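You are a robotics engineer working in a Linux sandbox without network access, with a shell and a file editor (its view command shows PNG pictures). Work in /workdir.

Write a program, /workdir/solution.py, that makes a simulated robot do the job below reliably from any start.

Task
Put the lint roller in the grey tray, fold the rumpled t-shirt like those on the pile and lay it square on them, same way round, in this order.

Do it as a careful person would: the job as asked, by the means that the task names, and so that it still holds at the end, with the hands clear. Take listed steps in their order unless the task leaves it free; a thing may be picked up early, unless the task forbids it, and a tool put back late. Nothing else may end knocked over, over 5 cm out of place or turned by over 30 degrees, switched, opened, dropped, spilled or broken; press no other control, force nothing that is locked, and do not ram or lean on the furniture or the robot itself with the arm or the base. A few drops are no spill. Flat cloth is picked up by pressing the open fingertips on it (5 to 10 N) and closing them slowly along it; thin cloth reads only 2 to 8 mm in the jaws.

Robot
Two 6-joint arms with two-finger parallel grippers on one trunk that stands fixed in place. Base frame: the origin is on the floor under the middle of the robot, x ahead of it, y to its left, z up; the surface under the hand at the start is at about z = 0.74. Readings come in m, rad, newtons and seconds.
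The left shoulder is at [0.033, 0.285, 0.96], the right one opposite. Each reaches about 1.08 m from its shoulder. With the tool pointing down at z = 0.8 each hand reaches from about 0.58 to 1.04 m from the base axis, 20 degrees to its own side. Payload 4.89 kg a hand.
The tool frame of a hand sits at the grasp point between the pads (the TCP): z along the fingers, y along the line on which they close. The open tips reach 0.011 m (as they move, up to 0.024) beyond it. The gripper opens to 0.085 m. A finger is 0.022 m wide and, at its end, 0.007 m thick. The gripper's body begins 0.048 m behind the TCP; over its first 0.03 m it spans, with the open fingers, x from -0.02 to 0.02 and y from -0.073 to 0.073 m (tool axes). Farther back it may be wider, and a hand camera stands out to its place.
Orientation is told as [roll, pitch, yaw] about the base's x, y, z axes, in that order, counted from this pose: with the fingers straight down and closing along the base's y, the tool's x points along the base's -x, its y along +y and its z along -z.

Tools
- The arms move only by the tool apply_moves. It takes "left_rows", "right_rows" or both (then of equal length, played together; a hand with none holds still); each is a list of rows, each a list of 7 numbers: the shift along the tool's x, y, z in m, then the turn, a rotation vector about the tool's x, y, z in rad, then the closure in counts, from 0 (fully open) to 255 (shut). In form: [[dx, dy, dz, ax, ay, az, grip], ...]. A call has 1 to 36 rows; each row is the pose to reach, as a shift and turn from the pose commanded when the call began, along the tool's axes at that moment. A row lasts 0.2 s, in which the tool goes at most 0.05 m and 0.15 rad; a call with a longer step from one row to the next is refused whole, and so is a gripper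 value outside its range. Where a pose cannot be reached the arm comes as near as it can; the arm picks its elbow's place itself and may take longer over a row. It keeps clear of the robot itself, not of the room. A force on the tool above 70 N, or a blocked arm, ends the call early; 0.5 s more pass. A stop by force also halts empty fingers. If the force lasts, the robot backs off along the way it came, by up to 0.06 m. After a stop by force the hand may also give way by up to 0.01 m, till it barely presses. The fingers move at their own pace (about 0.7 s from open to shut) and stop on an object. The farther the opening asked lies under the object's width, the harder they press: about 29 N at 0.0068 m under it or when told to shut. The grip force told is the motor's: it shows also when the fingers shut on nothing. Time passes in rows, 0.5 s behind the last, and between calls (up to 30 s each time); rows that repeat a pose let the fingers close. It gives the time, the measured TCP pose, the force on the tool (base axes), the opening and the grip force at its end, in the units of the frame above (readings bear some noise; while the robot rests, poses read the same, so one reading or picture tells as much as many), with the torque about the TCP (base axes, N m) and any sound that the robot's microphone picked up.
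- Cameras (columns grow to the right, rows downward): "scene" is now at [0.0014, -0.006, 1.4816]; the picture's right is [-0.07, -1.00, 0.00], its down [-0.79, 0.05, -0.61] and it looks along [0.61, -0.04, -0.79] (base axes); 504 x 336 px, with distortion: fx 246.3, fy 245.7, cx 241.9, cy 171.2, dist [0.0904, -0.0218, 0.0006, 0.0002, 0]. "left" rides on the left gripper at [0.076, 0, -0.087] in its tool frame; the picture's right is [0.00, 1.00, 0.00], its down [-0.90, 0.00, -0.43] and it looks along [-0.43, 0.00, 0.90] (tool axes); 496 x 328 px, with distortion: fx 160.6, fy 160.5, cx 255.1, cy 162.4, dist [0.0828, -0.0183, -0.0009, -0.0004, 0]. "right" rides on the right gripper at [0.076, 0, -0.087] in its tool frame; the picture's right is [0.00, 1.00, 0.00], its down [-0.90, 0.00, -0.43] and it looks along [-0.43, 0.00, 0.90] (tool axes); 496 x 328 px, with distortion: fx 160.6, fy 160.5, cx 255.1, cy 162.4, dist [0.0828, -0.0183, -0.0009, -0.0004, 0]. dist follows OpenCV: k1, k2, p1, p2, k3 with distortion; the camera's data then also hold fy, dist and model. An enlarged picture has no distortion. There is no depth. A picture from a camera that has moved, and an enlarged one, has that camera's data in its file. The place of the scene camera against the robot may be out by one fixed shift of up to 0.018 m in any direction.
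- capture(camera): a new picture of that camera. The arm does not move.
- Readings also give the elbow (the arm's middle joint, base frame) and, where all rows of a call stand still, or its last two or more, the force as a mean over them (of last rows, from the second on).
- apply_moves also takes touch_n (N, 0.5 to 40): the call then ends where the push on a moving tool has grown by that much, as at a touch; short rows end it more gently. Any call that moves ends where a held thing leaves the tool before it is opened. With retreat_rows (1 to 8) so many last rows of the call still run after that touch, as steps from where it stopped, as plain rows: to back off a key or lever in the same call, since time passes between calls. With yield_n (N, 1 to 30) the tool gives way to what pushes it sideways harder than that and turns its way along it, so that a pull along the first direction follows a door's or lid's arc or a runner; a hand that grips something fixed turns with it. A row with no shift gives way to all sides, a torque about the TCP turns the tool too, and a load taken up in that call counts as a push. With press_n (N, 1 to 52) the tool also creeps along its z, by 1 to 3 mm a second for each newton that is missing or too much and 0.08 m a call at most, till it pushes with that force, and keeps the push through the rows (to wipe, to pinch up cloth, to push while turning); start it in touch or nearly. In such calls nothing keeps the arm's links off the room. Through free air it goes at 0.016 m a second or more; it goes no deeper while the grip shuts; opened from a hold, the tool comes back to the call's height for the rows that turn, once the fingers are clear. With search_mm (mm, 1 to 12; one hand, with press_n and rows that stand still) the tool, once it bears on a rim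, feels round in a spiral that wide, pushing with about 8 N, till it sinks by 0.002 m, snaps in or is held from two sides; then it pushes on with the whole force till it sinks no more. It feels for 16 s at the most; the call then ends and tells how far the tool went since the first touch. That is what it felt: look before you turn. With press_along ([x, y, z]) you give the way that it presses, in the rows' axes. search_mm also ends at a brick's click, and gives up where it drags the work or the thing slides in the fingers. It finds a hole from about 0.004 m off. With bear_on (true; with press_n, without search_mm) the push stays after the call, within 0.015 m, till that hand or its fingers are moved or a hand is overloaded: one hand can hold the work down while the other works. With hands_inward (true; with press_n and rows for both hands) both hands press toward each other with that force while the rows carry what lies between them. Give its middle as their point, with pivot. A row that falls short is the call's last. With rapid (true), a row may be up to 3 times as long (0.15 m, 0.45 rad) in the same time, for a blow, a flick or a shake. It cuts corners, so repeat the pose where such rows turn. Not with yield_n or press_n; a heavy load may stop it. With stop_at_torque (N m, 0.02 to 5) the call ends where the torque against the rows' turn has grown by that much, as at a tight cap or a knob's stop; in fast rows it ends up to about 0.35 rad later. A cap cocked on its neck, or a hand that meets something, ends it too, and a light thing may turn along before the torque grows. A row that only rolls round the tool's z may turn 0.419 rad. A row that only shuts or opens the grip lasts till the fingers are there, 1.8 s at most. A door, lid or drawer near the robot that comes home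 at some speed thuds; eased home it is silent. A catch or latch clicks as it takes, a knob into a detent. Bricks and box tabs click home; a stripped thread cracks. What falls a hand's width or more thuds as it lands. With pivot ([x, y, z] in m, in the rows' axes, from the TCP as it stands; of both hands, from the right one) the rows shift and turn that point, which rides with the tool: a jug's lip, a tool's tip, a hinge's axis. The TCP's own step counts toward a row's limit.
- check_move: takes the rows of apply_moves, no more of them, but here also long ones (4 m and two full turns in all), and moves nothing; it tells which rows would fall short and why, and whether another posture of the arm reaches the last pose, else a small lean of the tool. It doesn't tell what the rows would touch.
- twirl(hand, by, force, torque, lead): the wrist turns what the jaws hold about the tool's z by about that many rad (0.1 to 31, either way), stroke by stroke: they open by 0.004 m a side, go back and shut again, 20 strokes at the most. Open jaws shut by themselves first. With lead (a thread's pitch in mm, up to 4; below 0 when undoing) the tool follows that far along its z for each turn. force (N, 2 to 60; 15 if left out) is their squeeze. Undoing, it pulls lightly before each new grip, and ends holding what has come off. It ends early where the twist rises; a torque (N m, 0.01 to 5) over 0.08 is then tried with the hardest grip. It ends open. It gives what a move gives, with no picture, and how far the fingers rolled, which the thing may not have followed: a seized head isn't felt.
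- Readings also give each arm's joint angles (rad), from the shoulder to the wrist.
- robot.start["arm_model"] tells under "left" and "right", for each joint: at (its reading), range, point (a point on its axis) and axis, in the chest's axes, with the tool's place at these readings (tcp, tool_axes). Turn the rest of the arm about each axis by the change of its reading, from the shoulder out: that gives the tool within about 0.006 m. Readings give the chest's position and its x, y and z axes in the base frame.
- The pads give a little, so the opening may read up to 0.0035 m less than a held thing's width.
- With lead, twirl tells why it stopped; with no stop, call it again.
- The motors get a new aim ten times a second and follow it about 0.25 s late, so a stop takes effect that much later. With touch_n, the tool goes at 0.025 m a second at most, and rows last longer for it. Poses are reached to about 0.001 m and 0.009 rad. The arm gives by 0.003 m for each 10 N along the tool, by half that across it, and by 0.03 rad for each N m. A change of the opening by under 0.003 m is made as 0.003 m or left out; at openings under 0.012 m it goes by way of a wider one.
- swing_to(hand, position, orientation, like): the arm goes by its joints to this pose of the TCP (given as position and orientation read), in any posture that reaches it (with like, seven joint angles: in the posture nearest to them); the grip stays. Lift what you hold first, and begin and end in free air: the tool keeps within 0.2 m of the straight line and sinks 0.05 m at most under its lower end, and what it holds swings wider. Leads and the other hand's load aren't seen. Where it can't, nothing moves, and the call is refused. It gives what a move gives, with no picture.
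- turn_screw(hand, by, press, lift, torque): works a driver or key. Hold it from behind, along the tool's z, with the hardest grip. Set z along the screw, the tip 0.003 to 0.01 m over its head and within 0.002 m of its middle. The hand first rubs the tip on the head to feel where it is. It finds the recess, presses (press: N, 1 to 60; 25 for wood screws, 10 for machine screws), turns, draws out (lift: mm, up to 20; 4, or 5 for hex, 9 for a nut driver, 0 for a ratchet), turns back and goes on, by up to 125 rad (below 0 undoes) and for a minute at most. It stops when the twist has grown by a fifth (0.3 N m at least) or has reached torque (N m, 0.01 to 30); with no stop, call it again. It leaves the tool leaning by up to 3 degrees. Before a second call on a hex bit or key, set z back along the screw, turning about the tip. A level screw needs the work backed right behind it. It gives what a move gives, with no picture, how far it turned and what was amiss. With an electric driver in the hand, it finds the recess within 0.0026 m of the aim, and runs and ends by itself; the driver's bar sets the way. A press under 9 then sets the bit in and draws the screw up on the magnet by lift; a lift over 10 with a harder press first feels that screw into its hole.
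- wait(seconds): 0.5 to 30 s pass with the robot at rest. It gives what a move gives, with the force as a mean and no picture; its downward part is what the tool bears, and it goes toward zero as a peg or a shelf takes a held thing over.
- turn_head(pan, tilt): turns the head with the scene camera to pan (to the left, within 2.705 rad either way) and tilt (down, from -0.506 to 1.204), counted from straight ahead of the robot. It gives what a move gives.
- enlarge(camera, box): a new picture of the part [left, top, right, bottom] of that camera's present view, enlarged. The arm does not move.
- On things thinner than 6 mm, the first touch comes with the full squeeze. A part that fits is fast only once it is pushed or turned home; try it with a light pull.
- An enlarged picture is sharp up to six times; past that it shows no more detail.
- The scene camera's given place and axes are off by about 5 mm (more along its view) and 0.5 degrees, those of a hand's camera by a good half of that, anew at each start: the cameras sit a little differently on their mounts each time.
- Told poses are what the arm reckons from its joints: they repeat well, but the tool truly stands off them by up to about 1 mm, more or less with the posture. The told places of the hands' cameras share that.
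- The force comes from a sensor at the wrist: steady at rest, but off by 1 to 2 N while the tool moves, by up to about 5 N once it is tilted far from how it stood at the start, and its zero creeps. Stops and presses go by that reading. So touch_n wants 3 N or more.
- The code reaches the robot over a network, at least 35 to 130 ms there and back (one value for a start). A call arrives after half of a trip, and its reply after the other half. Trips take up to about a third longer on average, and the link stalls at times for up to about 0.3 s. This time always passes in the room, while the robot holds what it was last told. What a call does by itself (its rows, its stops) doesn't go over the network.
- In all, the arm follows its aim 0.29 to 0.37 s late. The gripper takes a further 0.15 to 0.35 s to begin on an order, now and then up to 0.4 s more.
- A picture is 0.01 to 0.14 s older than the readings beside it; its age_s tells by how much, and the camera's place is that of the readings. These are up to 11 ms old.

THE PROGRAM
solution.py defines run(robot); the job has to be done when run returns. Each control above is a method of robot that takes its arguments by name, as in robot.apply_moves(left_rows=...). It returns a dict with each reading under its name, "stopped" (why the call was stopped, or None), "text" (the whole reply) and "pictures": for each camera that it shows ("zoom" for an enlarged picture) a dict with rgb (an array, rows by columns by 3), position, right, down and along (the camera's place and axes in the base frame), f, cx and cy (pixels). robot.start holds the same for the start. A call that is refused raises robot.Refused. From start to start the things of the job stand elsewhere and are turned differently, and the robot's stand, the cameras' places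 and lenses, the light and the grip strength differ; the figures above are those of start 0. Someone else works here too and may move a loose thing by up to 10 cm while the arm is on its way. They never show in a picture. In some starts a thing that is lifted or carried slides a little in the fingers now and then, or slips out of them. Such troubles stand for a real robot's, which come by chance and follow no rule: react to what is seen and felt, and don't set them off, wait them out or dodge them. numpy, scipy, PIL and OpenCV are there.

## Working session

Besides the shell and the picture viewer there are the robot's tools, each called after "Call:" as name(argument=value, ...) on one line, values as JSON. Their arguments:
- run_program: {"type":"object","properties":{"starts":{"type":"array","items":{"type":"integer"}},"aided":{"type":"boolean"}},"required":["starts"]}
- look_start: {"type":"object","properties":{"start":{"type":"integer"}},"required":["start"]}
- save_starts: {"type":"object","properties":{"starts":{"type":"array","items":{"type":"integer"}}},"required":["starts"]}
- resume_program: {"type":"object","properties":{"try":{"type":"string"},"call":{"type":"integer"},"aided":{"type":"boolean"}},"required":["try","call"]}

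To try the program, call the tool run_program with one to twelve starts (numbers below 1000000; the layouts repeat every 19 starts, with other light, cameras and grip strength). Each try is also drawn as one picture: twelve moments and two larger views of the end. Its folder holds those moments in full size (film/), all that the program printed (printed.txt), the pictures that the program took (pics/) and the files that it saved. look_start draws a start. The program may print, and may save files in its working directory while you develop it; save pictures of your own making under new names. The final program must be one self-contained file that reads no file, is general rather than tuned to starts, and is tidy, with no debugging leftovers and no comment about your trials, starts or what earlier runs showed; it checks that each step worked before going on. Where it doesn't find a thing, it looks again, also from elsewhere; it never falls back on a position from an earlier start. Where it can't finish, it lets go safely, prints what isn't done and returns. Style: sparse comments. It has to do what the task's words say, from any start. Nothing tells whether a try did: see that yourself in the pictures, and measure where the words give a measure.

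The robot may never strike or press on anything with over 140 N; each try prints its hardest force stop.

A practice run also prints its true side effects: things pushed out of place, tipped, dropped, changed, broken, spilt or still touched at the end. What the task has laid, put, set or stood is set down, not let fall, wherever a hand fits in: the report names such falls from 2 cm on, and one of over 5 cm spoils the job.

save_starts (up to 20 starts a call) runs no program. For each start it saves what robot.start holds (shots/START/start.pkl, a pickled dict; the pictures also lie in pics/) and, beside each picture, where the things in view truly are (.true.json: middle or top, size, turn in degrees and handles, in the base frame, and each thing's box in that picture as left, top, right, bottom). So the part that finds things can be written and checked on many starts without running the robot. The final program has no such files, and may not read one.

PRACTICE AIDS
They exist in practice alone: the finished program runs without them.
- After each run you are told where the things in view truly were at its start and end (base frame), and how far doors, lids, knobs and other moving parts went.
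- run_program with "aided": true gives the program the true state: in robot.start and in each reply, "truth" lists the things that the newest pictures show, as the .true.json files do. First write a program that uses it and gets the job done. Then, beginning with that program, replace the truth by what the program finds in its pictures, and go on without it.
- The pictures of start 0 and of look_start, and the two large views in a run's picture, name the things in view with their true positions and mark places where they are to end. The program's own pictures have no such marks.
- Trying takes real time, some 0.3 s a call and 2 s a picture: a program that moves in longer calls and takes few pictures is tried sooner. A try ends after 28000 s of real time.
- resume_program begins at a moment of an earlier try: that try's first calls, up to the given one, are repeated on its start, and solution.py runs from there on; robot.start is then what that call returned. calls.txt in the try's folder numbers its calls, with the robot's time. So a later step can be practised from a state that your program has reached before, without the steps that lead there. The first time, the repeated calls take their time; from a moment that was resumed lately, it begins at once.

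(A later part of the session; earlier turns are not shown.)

View /workdir/v/m.png

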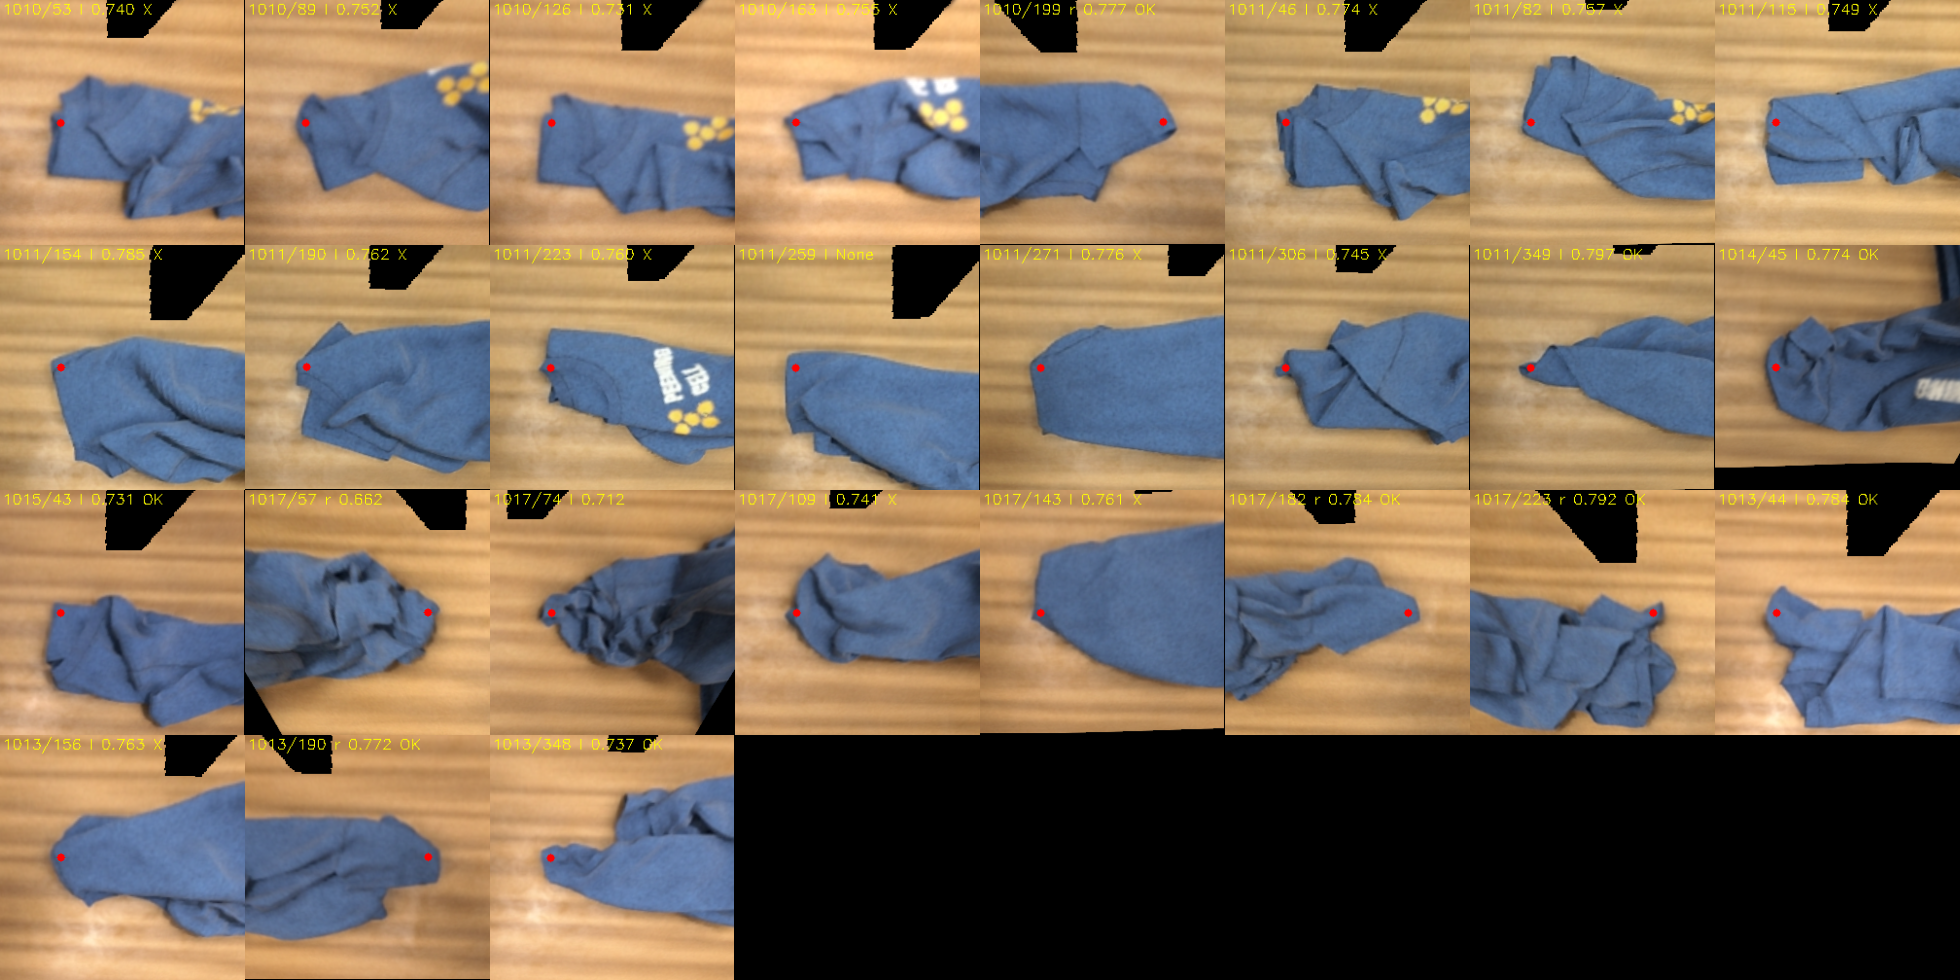

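```bash
cd /workdir && wc -l src/*.py && cat src/f_cloth.py
```

```text
  148 src/a_geom.py
  164 src/b_motion.py
  109 src/c_view.py
  312 src/d_find.py
  316 src/e_job.py
  324 src/f_cloth.py
  360 src/g_fold.py
 1733 total


# ---------------------------------------------------------------- handling cloth

INWARD = {'left': -np.pi / 2, 'right': np.pi / 2}
THIN, DOUBLE = 0.0034, 0.007


class ClothHands(Bench):
    """Ways to take, hang and lay cloth."""

    def stances(self, h, xy, yaw, z, play):
        """Poses whose shut fingertips touch that place, the most upright and least turned first."""
        arm = self.hands.arm[h]
        outward = wrap(heading(xy - arm.base[:2]) - yaw, np.pi)
        turns = np.linspace(0, np.clip(outward, -play, play), 1 + int(min(abs(outward), play) / 0.1))
        for turn, lean in sorted(itertools.product(turns, np.arange(-14, 15) * 0.05), key=lambda t: 2 * abs(t[0]) + abs(t[1])):
            R = tool(yaw + turn, lean)
            p = at(xy - 0.008 * R[:2, 2], z + fingertip_depth(R, SHUT))
            if arm.reaches(p, R) and arm.reaches(p + 0.08 * UP, R):
                yield 2 * abs(turn) + abs(lean), p, R

    def stand(self, grips, z, play):
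        """A pose for each grip, such that the arms keep clear of each other."""
        hands = self.hands
        options = [list(itertools.islice(self.stances(h, xy, yaw, z, play), 24)) for h, (xy, yaw) in grips.items()]
        for choice in sorted(itertools.product(*options), key=lambda choice: sum(option[0] for option in choice)):
            poses = {h: option[1:] for h, option in zip(grips, choice)}
            if all(hands.clearance({h: (poses[h][0] + dz * UP, poses[h][1]) if h in poses else (hands.p[h], hands.R[h])
                                    for h in HANDS}) > 0.003 for dz in (0, 0.08)):
                return poses
        raise OutOfReach('the shirt cannot be reached there')

    def pinch(self, grips, opening, span=0.05, play=0.3, z=None, heap=False):
        """Press on the cloth and gather it. The jaws stop short of shut: a full squeeze knots the layers."""
        hands = self.hands
        poses = self.stand(grips, self.z if z is None else z, play)
        raised = {h: 0.4 * (opening - THIN) for h in grips}

        def pressing(width, up=0.0):
            rise = tip_length(width) - tip_length(SHUT) + up
            return {h: Goal(p + (rise + raised[h]) * UP, opening=width) for h, (p, _) in poses.items()}
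        self.go(Leg({h: Goal(p + (0.17 if heap else 0.08) * UP, R, span) for h, (p, R) in poses.items()}, FAST))
        idle = {h: hands.force(h)[2] for h in grips}
        if heap:
            self.go(Leg(pressing(span, 0.05)))
            self.go(Leg(pressing(span), 0.005), touch_n=9)
            raised = {h: raised[h] + hands.p[h][2] - pressing(span)[h].p[2] for h in grips}
        else:
            self.go(Leg(pressing(span, 0.02)), Leg(pressing(span), 0.008))
        for again in (True, True, False):
            push = {h: hands.force(h)[2] - idle[h] for h in grips}
            raised = {h: max(raised[h] + 0.00035 * np.clip(push[h] - 8, -6, 25), -0.006) for h in grips}
            if min(push.values()) > 4.5 or not again:
                break
            self.go(Leg(pressing(span)))
        widths = np.linspace(span, opening, 1 + int(round((span - opening) / 0.009)))[1:]
        self.go(*[Leg(pressing(width)) for width in widths[:-1]], Leg(pressing(opening, 0.0015)),
                Leg(pressing(opening, 0.005)))
        note('pinch', {h: (grips[h][0], push[h], 1000 * raised[h], 1000 * hands.gap(h), hands.squeeze(h), hands.force(h)[2] - idle[h]) for h in grips}) #D
        for lift in (0.012, 0.04):
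            self.tighten(grips)
            self.go(Leg({h: Goal(hands.p[h] + lift * UP) for h in grips}, 0.02))
        self.tighten(grips)
        self.check_hold(*grips)

    def tighten(self, which):
        hands = self.hands
        for _ in range(2):
            loose = {h: min(hands.opening[h], hands.gap(h)) - 0.0033 for h in which if hands.squeeze(h) < 5}
            loose = {h: Goal(opening=max(opening, SHUT)) for h, opening in loose.items() if opening > -0.0003}
            if not loose:
                return
            self.go(Leg(loose))
            note('tightened', {h: (1000 * hands.opening[h], 1000 * hands.gap(h), hands.squeeze(h)) for h in loose}) #D

    def check_hold(self, *which):
        note('hold', {h: (1000 * self.hands.gap(h), self.hands.squeeze(h)) for h in which}) #D
        for h in which:
            if not self.hands.holds(h):
                raise Trouble(f'the {h} hand does not hold the shirt')

    def at_tip(self, h, tip, inward, inset=0.018):
        """A grip just inside a tip of the outline that closes across the tip, the open fingers clear of pile and tray."""
        spot, middle = tip + inset * inward, 0.5 * INWARD[h]
        for box in (self.pile, self.tray):
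            ahead, left = box.local(spot)
            if abs(ahead) < box.length / 2 + 0.02:
                spot = box.place(ahead, np.sign(left) * max(abs(left), box.width / 2 + 0.042))
        return spot, middle + wrap(heading(inward) - middle, np.pi)

    def ends_of(self, line, turn=INWARD, ahead=0.0):
        """Grips at both ends of a line that runs across its heading."""
        ends = {h: line.place(ahead, SIDE[h] * line.width / 2) for h in HANDS}
        return {h: (xy, self.hands.arm[h].within_roll(xy, line.yaw + turn[h])) for h, xy in ends.items()}

    def abreast(self, line, ahead, height, pace=0.048, turn=INWARD):
        """Both hands side by side, the line's width apart, at that place along its heading."""
        goals = {}
        for h, (xy, yaw) in self.ends_of(line, turn, ahead).items():
            p, R = at(xy, self.z + height), tool(yaw)
            leaning = self.hands.arm[h].lean_to_reach(p, R)
            goals[h] = Goal(p if leaning is None else p - tip_length(SHUT) * (leaning - R)[:, 2], R)
        return Leg(goals, pace)

    def lean_for(self, *legs):
        """The most that a hand must lean at the ends of these legs; infinite where no lean will do."""
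        leans = []
        for leg in legs:
            try:
                poses = self.hands.posture({h: (goal.p, goal.R) for h, goal in leg.goals.items()}, {})
            except Trouble:
                return np.inf
            if self.hands.clearance(poses) < 0:
                return np.inf
            leans += [np.arccos(min(-R[2, 2], 1)) for _, R in poses.values()]
        return max(leans)

    def swing(self, line, to, height, turn=INWARD):
        """Legs that carry and turn the line between the hands to another place."""
        steps = max(2, int(abs(to.yaw - line.yaw) / 0.3))
        return [self.abreast(Box(line.centre + u * (to.centre - line.centre), 0, to.width, line.yaw + u * (to.yaw - line.yaw)),
                             0, height, turn=turn) for u in np.arange(1, steps + 1) / steps]

    def tauten(self, line, ahead, height, tension, most):
        """Draw the hands apart till the cloth between them pulls with that force."""
        hands = self.hands

        def pull():
            return (hands.force('right') - hands.force('left'))[:2] @ across(along(line.yaw)) / 2
        self.go(self.abreast(line, ahead, height))
        self.check_hold(*HANDS)
        slack, felt = pull(), 0.0
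        while line.width < most:
            line.width += 0.026 if felt < 0.5 else np.clip((tension - felt) / 90, 0.008, 0.025)
            self.go(self.abreast(line, ahead, height))
            felt = pull() - slack
            note('taut', line.width, felt, hands.squeeze('left'), hands.squeeze('right')) #D
            if felt > tension - 0.3:
                return
        raise Trouble('the shirt does not come taut between the hands')

    def let_go(self, way, stroke=0.045):
        """Open a little and stroke the held edge down flat."""
        p, step = dict(self.hands.p), at(way, 0)
        self.go(Leg({h: Goal(p[h] + 0.012 * step + 0.002 * UP, opening=0.03) for h in HANDS}, rows=3),
                Leg({h: Goal(p[h] + stroke * step + 0.004 * UP) for h in HANDS}, 0.02),
                Leg({h: Goal(p[h] + 0.7 * stroke * step + 0.1 * UP) for h in HANDS}))

    def room(self):
        """The right and left bounds of the free part of the table."""
        return self.pile.corners()[:, 1].max(), self.tray.corners()[:, 1].min()

    def centred(self, right, left):
        """The y nearest to the robot's middle that leaves that much room on either side."""
        low, high = self.room()
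        return np.clip(0.0, low + right, high - left) if low + right < high - left else (low + right + high - left) / 2

    def free_part(self):
        grid = self.grid
        return self.on_table(grid, 0.002) & ~grid.fill(self.pile.corners(0.016)) & ~grid.fill(self.tray.corners())

    def see_shirt(self, pictures):
        """The steepest views give the outline; where the views agree tells it from what only stands over the table."""
        grid, free = self.grid, self.free_part()
        top = Map(grid, pictures, self.z + 0.006)
        save('top', top.rgb) #D
        note('truth', true_shirt() and (true_shirt()['own_corners'], true_shirt()['neck'], true_shirt()['lies_open'], true_shirt()['top_z'])) #D
        parts = grid.blobs(agreed_cloth(grid, pictures, top.z, free), 0.004)
        if not parts:
            return None
        sure = ndimage.binary_fill_holes(parts[0])
        sharp = grid.blobs(top.cloth(free) & grid.morph(sure, cv2.MORPH_DILATE, 0.025) | sure, 0.004)[0]
        return Shirt(top, ndimage.binary_fill_holes(sharp), sure)

    def look_at(self, x, y):
        goals = {h: self.over(h, (min(x, 0.8), y + 0.21 * SIDE[h]), 0.42) for h in HANDS}
        self.go(Leg({h: Goal(goal.p, tool(INWARD[h]), OPEN) for h, goal in goals.items()}, FAST))
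        pictures = [self.picture(h) for h in HANDS]
        seen = find_table(Map(self.grid, pictures, self.z))
        if seen is not None and seen[0] < self.table[0]:
            self.table = (seen[0], *self.table[1:])
        return self.see_shirt(pictures)

    def look(self, place):
        """The shirt as the free hands' cameras see it from above; None if it is not on the free part of the table."""
        near, (right, left) = self.table[0], self.room()
        for x, y in (place, (near + 0.3, right + 0.05), (near + 0.3, left - 0.2)):
            shirt = self.look_at(x, y)
            if shirt is not None:
                middle = (shirt.outline.min(0) + shirt.outline.max(0)) / 2
                return shirt if shirt.whole or norm(middle - (x, y)) < 0.04 else self.look_at(*middle) or shirt
        return None

    def take_up(self, shirt):
        """One hand takes the shirt by an end, or off the pile if it is not seen beside that. Returns the hand."""
        if shirt is None:
            spot, z = self.pile.place(self.dice.uniform(-0.1, 0.05), self.dice.uniform(0.04, 0.11)), self.pile_z
            grips = {h: (spot, 0.0) for h in HANDS}
        else:
            reach = np.min([np.linalg.norm(self.grid.xy - arm.base[:2], axis=2) for arm in self.hands.arm.values()], 0)
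            spot, z = shirt.sharpest_tip(self.free_part() & (reach < 1.01)), self.z
            grips = {h: self.at_tip(h, spot, shirt.inward(spot), self.dice.uniform(0.014, 0.028)) for h in HANDS}
        effort = {h: next(self.stances(h, *grips[h], z, 1.6), [np.inf])[0] + self.dice.uniform(0, 0.4) for h in HANDS}
        h = min(HANDS, key=effort.get)
        self.go(Leg({OTHER[h]: self.rest(OTHER[h])}, FAST))
        self.pinch({h: grips[h]}, 0.0045, play=1.6, z=z, heap=True)
        return h

    def hang(self, h, y, height=0.84):
        """Raise this hand till the shirt hangs free, as near to that y as it reaches."""
        arm, near = self.hands.arm[h], self.table[0]
        p = np.array([max(near + 0.2, 0.55), y, self.z + height])
        while arm.lean_to_reach(p, tool()) is None and abs(p[1] - arm.base[1]) > 0.01:
            p[:2] = max(p[0] - 0.012, near + 0.12), p[1] + 0.01 * np.sign(arm.base[1] - p[1])
        self.go(Leg({h: Goal(at(self.hands.p[h], max(self.hands.p[h][2], self.z + 0.3)))}),
                Leg({h: Goal(p, tool()), OTHER[h]: self.rest(OTHER[h])}), Leg({h: Goal()}, rows=2))
        self.check_hold(h)
        return p[:2]

    def trail(self, h, height):
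        """Hang the shirt from this hand and trail its lower end on the table. Returns the other hand's view of that."""
        right, left = self.room()
        x, y = self.hang(h, max(right + 0.12, -0.12) if h == 'left' else min(max(right + 0.42, 0.1), left - 0.12), height)
        note('hang', self.hands.p[h], true_shirt() and (true_shirt()['own_corners'], true_shirt()['neck'])) #D
        run = np.clip(left + 0.03 - y, 0.3, 0.44) if h == 'left' else 0.44
        view = self.over(OTHER[h], (x + 0.03, y - (0.44 - run) / 2 * SIDE[h]), 0.33)
        end = max(x, self.table[0] + 0.2), y + run * SIDE[h], self.z + height - 0.04 - 0.76 * run
        self.go(Leg({h: Goal(end), OTHER[h]: view}))
        return view

    def take_lowest(self, h):
        """The other hand takes the lower end of the shirt that this one holds; a short hang needs a lower trail."""
        other, hands = OTHER[h], self.hands
        for height in (0.84, 0.6):
            view = self.trail(h, height)
            for inset in (0.018, 0.026, 0.034):
                self.check_hold(h)
                shirt = self.see_shirt([self.picture(other)])
                ends = [] if shirt is None else shirt.outline[(hands.p[h][1] - shirt.outline[:, 1]) * SIDE[h] > 0.1]
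                if not len(ends):
                    break
                tip = ends[np.argmax(np.linalg.norm(ends - hands.p[h][:2], axis=1))]
                try:
                    return self.pinch({other: self.at_tip(other, tip, shirt.inward(tip), inset)}, THIN, play=1.6)
                except Trouble as trouble:
                    print('Trying the lower end again:', trouble)
                    note('TROUBLE', trouble) #D
                self.go(Leg({other: Goal(hands.p[other] + 0.03 * UP, opening=0.05)}),
                        Leg({h: Goal(hands.p[h] - 0.04 * UP), other: view}))
            self.go(Leg({other: self.rest(other)}, FAST))
        raise Trouble('the lower end of the shirt could not be taken')

    def put_down(self, h):
        """This hand lays its end down and lets go, while the other holds on."""
        other, hands = OTHER[h], self.hands
        right, left = self.room()
        x = max(self.table[0] + 0.18, min(hands.p[h][0], 0.7))
        y = np.clip(hands.p[other][1] + 0.35 * SIDE[h], right + 0.1, left - 0.1)
        aside = (x, y - 0.35 * SIDE[h], np.clip(hands.p[other][2], self.z + 0.12, self.z + 0.3))
        self.go(Leg({h: Goal((x, y, self.z + 0.1)), other: Goal(aside)}), Leg({h: Goal(opening=0.05)}, rows=2),
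                Leg({h: Goal((x, y + 0.05 * SIDE[h], self.z + 0.25))}))

    def stretch(self, y, yaw, length, slack, depth, tension, overhang):
        """Hold the shirt taut between the hands. Returns the line at which they are to lay it, as far off as they reach."""
        hands = self.hands
        near, far = self.table[:2]
        line = Box((min(near + depth + 0.16, far - 0.11), y), 0, length, yaw)
        while line.centre[0] > near and self.lean_for(self.abreast(line, 0.045, 0.045)) > (
                0.3 if line.centre[0] > near + depth - overhang else 0.9):
            line.centre[0] -= 0.01
        most, line.width = length + 0.14, length - slack
        self.go(Leg({h: Goal(at(hands.p[h], max(hands.p[h][2], self.z + 0.22))) for h in HANDS}))
        self.tauten(line, max(self.run_up(line, depth), near + 0.08 - line.centre[0]), depth + 0.1, tension, most)
        self.picture('scene') #D
        return line

    def run_up(self, line, depth):
        """How far before the line the drag begins."""
        return max(-depth - 0.16, (0.29 + line.width / 2 * abs(np.sin(line.yaw)) - line.centre[0]) / np.cos(line.yaw))

    def lay_out(self, line, depth, tension):
        """Drag the taut shirt away from the robot onto the table and let go. What the drag cannot draw out is left at its start."""
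        start = self.run_up(line, depth)
        legs = [self.abreast(line, start, min(depth + 0.03, -start - 0.04)), self.abreast(line, -0.14, 0.1),
                self.abreast(line, 0, 0.055, 0.03)]
        line.width -= 0.01 * tension + 0.01
        self.go(*legs, self.abreast(line, 0, 0.042))
        self.check_hold(*HANDS)
        self.let_go(along(line.yaw))

    def lay_aside(self, h):
        """Lay the shirt that this hand holds in a heap on the free part of the table."""
        y = self.centred(0.3, 0.2)
        x = self.hang(h, y)[0]
        x = max(x, self.table[0] + 0.2)
        self.go(Leg({h: Goal((x, y, self.z + 0.62))}), Leg({h: Goal((x + 0.1, y, self.z + 0.12))}))

    def keep_hold(self):
        """After a mishap: one hand at most holds on, and only where the shirt is in the air. Returns that hand."""
        hands = self.hands
        holding = [h for h in HANDS if hands.holds(h)]
        self.go(Leg({h: Goal(hands.p[h] + 0.03 * UP, opening=None if h in holding else 0.05) for h in HANDS}))
        if not any(hands.p[h][2] > self.z + 0.16 or hands.p[h][1] < self.room()[0] for h in holding):
            if holding:
                self.go(Leg({h: Goal(at(hands.p[h], self.z + 0.045)) for h in holding}))
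            self.open_up()
            return None
        h = max(holding, key=lambda h: hands.p[h][2])
        self.go(Leg({OTHER[h]: Goal(opening=0.05)}), Leg({OTHER[h]: Goal(at(hands.p[OTHER[h]], max(hands.p[OTHER[h]][2], self.z + 0.25)))}),
                Leg({OTHER[h]: self.rest(OTHER[h])}))
        return h if hands.holds(h) else None

    def put_all_down(self):
        """Whatever is still held is laid on the free part of the table; the hands end open and raised."""
        h = self.keep_hold()
        if h is not None:
            self.lay_aside(h)
        self.open_up()

    def open_up(self):
        hands = self.hands
        self.go(Leg({h: Goal(opening=0.05) for h in HANDS}),
                Leg({h: Goal(at(hands.p[h], max(hands.p[h][2], self.z + 0.25))) for h in HANDS}))
```

```bash
cd /workdir && cat src/g_fold.py
```

```text
# ---------------------------------------------------------------- the job

STRETCH, TENSION = 0.012, 2.5
SHOULDER, SLEEVE = 0.2, 0.28
STEPS, PATIENCE = 60, 900


class Job(ClothHands):
    def shake_out(self, shirt, h=None):
        """The lowest point of the hanging shirt is an outer corner: take such in turn till a diagonal spans the hands."""
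        h = h or self.take_up(shirt)
        self.spread, self.turns = False, 0
        turned = float(np.clip(np.mean(self.room()) - 0.12, 0, 0.27))
        for regrips in range(4):
            if regrips:
                self.put_down(h)
                h = OTHER[h]
            self.take_lowest(h)
            line = self.stretch(self.centred(0.38, 0.38), turned, 0.78, 0.2 if regrips else 0.23, 0.44, 2.1, 0.0)
            if line.width > 0.72:
                break
        self.lay_out(line, 0.44, 1.7)
        self.place = line.place(-0.2, 0)

    def turn_round(self, shirt, collar):
        """The hand on the collar's side takes the hem, so that the shirt comes to lie the other way round."""
        h, corner = HANDS[int(np.sin(collar.yaw) < 0)], shirt.near_corner(collar)
        self.go(Leg({OTHER[h]: self.rest(OTHER[h])}, FAST))
        self.pinch({h: self.at_tip(h, corner, shirt.inward(corner))}, THIN, play=1.6)
        self.shake_out(shirt, h)

    def turn_over(self, shirt, collar):
        """Take the near side by hem and top edge and lay it out as the far side.

        Cloth beyond the grip on the top edge flops over, so the front is turned up by the sleeve."""
        side = np.sign(np.sin(collar.yaw))
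        hem, shoulder = HANDS[::-int(side)]
        corner, inward = shirt.near_corner(collar), -along(collar.yaw + side * 0.52)
        for out in (SHOULDER,) if shirt.printed else (SLEEVE, SLEEVE - 0.03, SHOULDER):
            expected = collar.place(top_edge(out), side * out)
            tip = shirt.edge(expected + 0.055 * inward, -inward)
            if norm(tip - expected) < 0.045 and tip[0] > self.table[0] + 0.012:
                break
        note('turn', out, tip - expected, corner - collar.place(-SHIRT_LENGTH, side * SHIRT_WIDTH / 2)) #D
        if norm(corner - collar.place(-SHIRT_LENGTH, side * SHIRT_WIDTH / 2)) > 0.22 or norm(tip - expected) > 0.05:
            raise OutOfReach('the near side of the shirt is hidden')
        self.pinch({shoulder: self.at_tip(shoulder, tip, inward, 0.021),
                    hem: self.at_tip(hem, corner, shirt.inward(corner))}, THIN, play=1.6)
        self.turns += 1
        span = np.array([SHIRT_LENGTH + top_edge(out), out - SHIRT_WIDTH / 2])
        depth = out + 0.34
        line = self.stretch(self.centred(0.37 - 0.025 * side, 0.37 + 0.025 * side), 0.1 * (np.mean(self.room()) > 0.25) - side * heading(span),
                            norm(span), 0.08, depth, TENSION, -0.05 if shirt.printed else 0.07)
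        self.lay_out(line, depth, TENSION)
        self.place, self.spread = line.centre + (-0.27, 0.03 * side), out > SHOULDER

    def halving(self, line, way):
        """Legs that lay the hanging halves down, the collar first, and end at the line; way tells where the collar points."""
        length, taut = self.home.length, Box(line.centre, 0, line.width + STRETCH, line.yaw)
        return [self.abreast(taut, way * (length - 0.013), length + 0.05), self.abreast(taut, way * (length - 0.006), length + 0.005, 0.03),
                self.abreast(taut, way * 0.02, 0.06, 0.035), self.abreast(line, 0, 0.038, 0.02)]

    def halving_swing(self, take, lay, way):
        above = Box(lay.place(way * (self.home.length - 0.013), 0), 0, lay.width + STRETCH, lay.yaw)
        return [self.abreast(take, 0, 0.3), *self.swing(take, above, self.home.length + 0.07)]

    def halving_plan(self, spots, side):
        """The lines on which the hands take and lay the shirt, and the way; it is turned round where that suits the pile."""
        length, apart, near = self.home.length + 0.012, norm(spots[1] - spots[0]), self.table[0]
        high = self.room()[1] - 0.028 - length
        takes = {}
        for first in (1, -1):
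            take = Box(np.mean(spots, 0), 0, apart, heading(spots[1] - spots[0]) + first * np.pi / 2)
            try:
                self.stand(self.ends_of(take), self.z, 0.3)
                takes[first] = take, self.lean_for(self.abreast(take, 0, 0.024))
            except OutOfReach:
                continue
        plans = []
        for collar_side in (1, -1):
            goal, effort = self.pile_goal(collar_side, high)
            if goal is None:
                continue
            low = min(max(goal.corners()[:, 1].max() + 0.04, -0.1), high)
            shifts = [(0.0, 0.0)] + [(0.06, tilt) for tilt in (0.0, 0.25) if high - low > 0.08 + tilt / 2]
            for first, x, (shift, tilt) in itertools.product(takes, np.arange(max(near + 0.28, 0.6), near + 0.17, -0.025), shifts):
                (take, lean), way = takes[first], first * side
                y = low + shift + length / 2 - collar_side * (length / 2 - 0.018)
                lay = Box((x + 0.2 * tilt * collar_side, y), 0, apart, way * collar_side * np.pi / 2 + tilt)
                lean = max(lean, self.lean_for(self.abreast(lay, 0, 0.038), self.abreast(lay, -way * 0.05, 0.038)))
                if lean < 0.9:
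                    plans.append((effort + 0.3 * lean + 0.1 * (side != collar_side) + 2 * max(near + 0.28 - x, 0)
                                  + 0.3 * (shift + tilt), take, lay, way))
        for _, take, lay, way in sorted(plans, key=lambda plan: plan[0]):
            if self.lean_for(*self.halving(lay, way), *self.halving_swing(take, lay, way)) < 1.6:
                return take, lay, way
        raise OutOfReach('the middle of the shirt is out of reach')

    def halve(self, shirt, collar):
        """Lift the shirt across its middle and lay it down on its lower half."""
        side, length = np.sign(np.sin(collar.yaw)), self.home.length - 0.014
        reach = shirt.sides(collar, -length - np.array([0, 0.06, 0.12])).mean(1)
        if collar.place(-length, reach[int(side < 0)])[0] > self.table[0] + 0.015 and reach[0] - reach[1] > SHIRT_WIDTH - 0.05:
            collar = Box(collar.centre, 0, 0, collar.yaw - reach.mean() / (length + 0.06))
        note('open', reach, collar.local(shirt.print_at), [collar.local(shirt.edge(collar.place(-0.3, left), -along(collar.yaw)))[0] for left in (-0.18, 0, 0.18)]) #D
        reach = shirt.sides(collar, [-length])[:, 0]
        spots = [collar.place(-length, np.sign(left) * min(abs(left) - 0.025, 0.2)) for left in reach[::int(side)]]
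        take, lay, way = self.halving_plan(spots, side)
        note('halve', spots, np.degrees(take.yaw), lay.centre, np.degrees(lay.yaw), way) #D
        self.pinch(self.ends_of(take), THIN, span=0.055)
        self.spread = False
        first, *legs = self.halving(lay, way)
        self.go(*self.halving_swing(take, lay, way), first, Leg(left=Goal(), rows=2))
        self.check_hold(*HANDS)
        self.picture('scene') #D
        self.go(*legs)
        self.check_hold(*HANDS)
        self.let_go(-way * along(lay.yaw), np.clip(self.room()[1] - lay.centre[1] - 0.028, 0.018, 0.045))
        self.place = lay.place(way * 0.16, 0)

    def halved(self, shirt, collar):
        """The frame and length of a shirt that lies well folded in half, else None."""
        frame, length, uneven = shirt.back_edge(collar)
        widths = abs(shirt.sides(frame, [0.03 - length])[:, 0])
        note('halved', frame.centre, np.degrees([collar.yaw, frame.yaw]), length, uneven, widths, frame.local(shirt.print_at)) #D
        if abs(length - self.home.length) > 0.04 or uneven > 0.01 or abs(frame.yaw - collar.yaw) > 0.15 or widths.min() < 0.16:
            return None
        return frame, length

    def pile_line(self, pile, side, apart=0.245, ahead=-0.032):
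        """Where the hands end on the pile's left edge, for a shirt that lay with its collar to that side."""
        return Box(pile.place(ahead, 0.108), 0, apart, pile.yaw - side * np.pi / 2)

    def folding(self, line, side):
        """Legs that lay the hanging flap, the body over it, and that over the short flap."""
        height, turn = self.pile_z - self.z, dict.fromkeys(HANDS, side * np.pi / 2)
        taut, last = Box(line.centre, 0, line.width + STRETCH, line.yaw), 0.278 + 2 * (self.home.width - 0.275)
        path = [(taut, last - 0.235, 0.53, 0.048), (taut, last - 0.22, 0.505, 0.048), (taut, last, 0.285, 0.035),
                (taut, 0.02, 0.061, 0.035), (taut, 0, 0.048, 0.02), (line, 0, 0.038, 0.02)]
        return [self.abreast(box, side * ahead, height + up, pace, turn) for box, ahead, up, pace in path]

    def pile_lean(self, pile, side):
        legs = self.folding(self.pile_line(pile, side), side)
        return max(self.lean_for(legs[0], legs[2]), 2 * self.lean_for(legs[-1]))

    def pile_goal(self, side, bound):
        """The best place for the pile, right of that bound, at which both hands can fold the shirt onto it; and the effort."""
        pile, near = self.waiting, self.table[0]
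        spare = max(pile.centre[0] - pile.length / 2 - near - 0.015, 0)
        most = bound - 0.025 - pile.corners()[:, 1].max()
        best = None, np.inf
        for slide in [0.0, *np.arange(most, 0.06, -0.025)]:
            for pull in {0.0, min(DRIFT * slide, spare, max(pile.centre[0] - 0.6, 0))}:
                goal = Box(pile.centre + (-pull, slide), pile.length, pile.width, pile.yaw)
                lean = self.pile_lean(goal, side)
                effort = 0.15 * (slide > 0) + 0.08 * (slide == most) + 0.7 * slide + pull + 0.3 * lean
                if lean < 1.5 and effort < best[1]:
                    best = goal, effort
        return best

    def fetch_pile(self, side, bound):
        goal, _ = self.pile_goal(side, bound)
        if goal is None:
            raise OutOfReach('the pile is out of reach')
        note('goal', goal.centre, self.pile_lean(goal, side)) #D
        enough = self.pile_lean(goal, side) + 0.25
        self.go(Leg(left=self.rest('left'), pace=FAST))
        self.measure_pile(self.pile_z, bound)
        for _ in range(6):
            if self.pile_lean(self.pile, side) < enough or abs(goal.local(self.pile.centre)[1]) < 0.008:
                break
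            self.push_pile(goal, self.pile_z, bound)
        if self.pile_lean(self.pile, side) > 1.7:
            raise Trouble('the pile does not come within reach')

    def fold_onto_pile(self, shirt, frame, length):
        """Lift the halved shirt by one fold line and lay it on the pile so that both sides fold under."""
        side = np.sign(np.sin(frame.yaw))
        ends = min(SHIRT_LENGTH - 2 * length - 0.035, -0.07), 0.023 - length
        take = Box(frame.place(np.mean(ends), self.home.width / 2 + 0.003), 0, ends[0] - ends[1], frame.yaw - side * np.pi / 2)
        turn = dict.fromkeys(HANDS, side * np.pi / 2)
        self.fetch_pile(side, shirt.outline[:, 1].min())
        self.pinch(self.ends_of(take, turn), DOUBLE, span=0.055)
        line = self.pile_line(self.pile, side, take.width, np.mean(ends) + length / 2)
        first, *legs = self.folding(line, side)
        above = Box(line.place(side * 0.055, 0), 0, line.width + STRETCH, line.yaw)
        self.go(self.abreast(take, -0.05 * (side < 0), 0.45, turn=turn), *self.swing(take, above, 0.57, turn), first, Leg(left=Goal(), rows=3))
        self.check_hold(*HANDS)
        self.picture('scene') #D
        self.go(*legs)
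        self.check_hold(*HANDS)
        self.let_go(-side * along(line.yaw))
        self.go(Leg(left=self.rest('left'), pace=FAST))

    def pat_down(self):
        """Press the springy corners of the fold flat."""
        for left in (-0.11, 0.11):
            spot = at(self.pile.place(-0.152, left), self.pile_z)
            self.go(Leg(right=Goal(spot + 0.13 * UP, tool(), 0.025), pace=FAST), Leg(right=Goal(spot + 0.07 * UP)))
            self.go(Leg(right=Goal(spot + 0.03 * UP), pace=0.005), touch_n=12)
            self.go(Leg(right=Goal(), rows=3), Leg(right=Goal(spot + 0.15 * UP)))

    def lies_neatly(self):
        """Whether the shirt on the pile has its edges, collar and print where the pile has them."""
        under = self.pile
        seen = self.see_pile(self.pile_z + 0.004, [(-0.1, -0.14, 0.42), (-0.06, 0.14, 0.42), (0.04, 0, 0.42)])
        box = seen and seen.printed and seen.folded(under.yaw)
        note('true', true_shirt(), true_pile()) #D
        if not box:
            return False
        edges = abs(under.local(box.centre)) + ((box.length - under.length) / 2, (box.width - under.width) / 2)
        note('laid', under.local(box.centre), box.length, box.width, np.degrees(box.yaw - under.yaw), 'edges', edges, 'proud', seen.proud(box), seen.proud(under), 'collar', seen.collar_left, 'print', under.local(seen.print_at), 1e4 * seen.print_area) #D
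        size = abs(np.array([box.length - under.length, box.width - under.width]))
        return bool(max(*edges, *size) < 0.022 and seen.proud(box) < 0.012 and abs(wrap(box.yaw - under.yaw)) < 0.08
                    and abs(seen.collar_left) < 0.025 and norm(under.local(seen.print_at) - self.print_at) < 0.04)

    def pile_fetched(self):
        return norm(self.pile.centre - self.waiting.centre) > 0.05

    def clear_pile(self, shirt):
        """Take the shirt away from the pile, and push that back out of the way."""
        if shirt is None or shirt.outline[:, 1].min() < self.room()[0] + 0.08:
            self.lay_aside(self.take_up(shirt))
            self.open_up()
        self.measure_pile(self.pile_z)
        self.bring_pile(self.waiting, self.pile_z)

    def time_left(self):
        return PATIENCE - self.hands.now['clock']

    def next_steps(self):
        """What can be done with the shirt as it lies, the best first."""
        shirt = self.look(self.place)
        collar = shirt and shirt.collar()
        cover = collar and shirt.cover(collar, self.table[0])
        note('state', collar and (collar.centre, np.degrees(collar.yaw), cover), shirt and (1000 * shirt.miss, shirt.printed), self.spread, self.turns) #D
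        sideways = collar and abs(np.sin(collar.yaw)) > 0.3
        halved = collar and shirt.printed and self.halved(shirt, collar)
        flat = (sideways and self.spread and shirt.printed and cover > (0.88 if self.turns < 2 else 0.84)
                and (shirt.miss < 0.0052 or self.turns > 3))
        if halved:
            yield self.fold_onto_pile, (shirt, *halved)
        if shirt is None or self.pile_fetched():
            yield self.clear_pile, (shirt,)
        if flat:
            yield self.halve, (shirt, collar)
        if self.time_left() > 0:
            if flat:
                yield self.turn_round, (shirt, collar)
            if sideways and cover > 0.35 and self.turns < 5:
                yield self.turn_over, (shirt, collar)
            yield self.shake_out, (shirt,)

    def advance(self):
        """Do the best step that can be begun, and return it."""
        for step, arguments in self.next_steps():
            try:
                step(*arguments)
                return step
            except OutOfReach as trouble:
                note('OUT', step.__name__, trouble) #D
                continue
        return None

    def recover(self, mishaps):
        """Go on with the shirt as it hangs, where that can be done; let go of it if mishaps repeat."""
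        if mishaps > 2:
            self.open_up()
        elif mishaps > 1 or self.pile_fetched():
            self.put_all_down()
        else:
            h = self.keep_hold()
            if h is not None:
                self.shake_out(None, h)

    def fold_shirt(self):
        self.place, self.spread, self.turns = np.array([self.table[0] + 0.2, np.mean(self.room())]), False, 0
        mishaps = 0
        for _ in range(STEPS):
            try:
                if mishaps:
                    self.recover(mishaps)
                mishaps = 0
                step = self.advance()
                if step == self.fold_onto_pile:
                    self.stacked = True
                    self.pat_down()
                    if self.lies_neatly():
                        return
                    if self.time_left() < 150:
                        break
                    print('The shirt does not lie neatly; folding it again.')
                    self.stacked = False
                    self.clear_pile(None)
                elif step is None and self.time_left() <= 0:
                    break
            except Trouble as trouble:
                print('Trying the shirt again:', trouble)
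                note('TROUBLE', trouble) #D
                mishaps += 1
                if self.time_left() < -100:
                    break
        raise Trouble('the shirt does not come to lie neatly on the pile')

    def prepare(self):
        self.survey()
        self.feel_pile()
        seen = self.measure_pile(self.pile_z)
        self.home = self.waiting = self.pile
        self.print_at = self.pile.local(seen.print_at) if seen.printed else np.zeros(2)
        self.stacked, self.tray_home = False, None

    def make_room(self):
        """Slide the tray to the table's left end, and the pile to its right end if it stands before the robot."""
        self.tray_home = self.tray.centre.copy()
        self.slide_tray(np.array([self.tray_home[0], self.table[3] - 0.075]))
        slide = self.table[2] + 0.005 - self.pile.corners()[:, 1].min()
        if self.room()[0] > -0.15 and slide < -0.03:
            self.push_pile(Box(self.pile.centre + (0, slide), 0, 0, self.pile.yaw), self.pile_z)
            self.waiting = self.pile

    def pile_back(self):
        self.bring_pile(self.home, self.pile_z + 0.016 * self.stacked)
        if max(self.pile.length - self.home.length, self.pile.width - self.home.width) > 0.035:
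            print('Not done: the pile does not lie square')

    def tray_back(self):
        self.go(Leg(right=self.rest('right'), pace=FAST))
        self.stow_roller()
        self.slide_tray(self.tray_home)

    def stand_clear(self):
        self.go(Leg({h: self.rest(h) for h in HANDS}, FAST))


def attempt(missing, *steps):
    """Run the steps; where one fails, say what is not done."""
    try:
        for step in steps:
            step()
    except Exception as error:
        print(f'Not done: {missing} ({error})')
        note('NOT DONE', missing, _tb.format_exc()) #D
        return False
    return True


def run(robot):
    job = Job(robot)
    if not attempt('the lint roller is not in the tray and the shirt is not folded', job.prepare, job.stow_roller):
        attempt('the hands are not clear', job.open_up)
        return
    if not attempt('the shirt is not folded on the pile', job.make_room, job.fold_shirt):
        attempt('the shirt was not set down', job.put_all_down)
        attempt('the hands are not open', job.open_up)
    attempt('the pile is not back in its place', job.pile_back)
    attempt('the tray with the lint roller is not back in its place', job.tray_back)
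    attempt('the hands are not clear', job.stand_clear)
```

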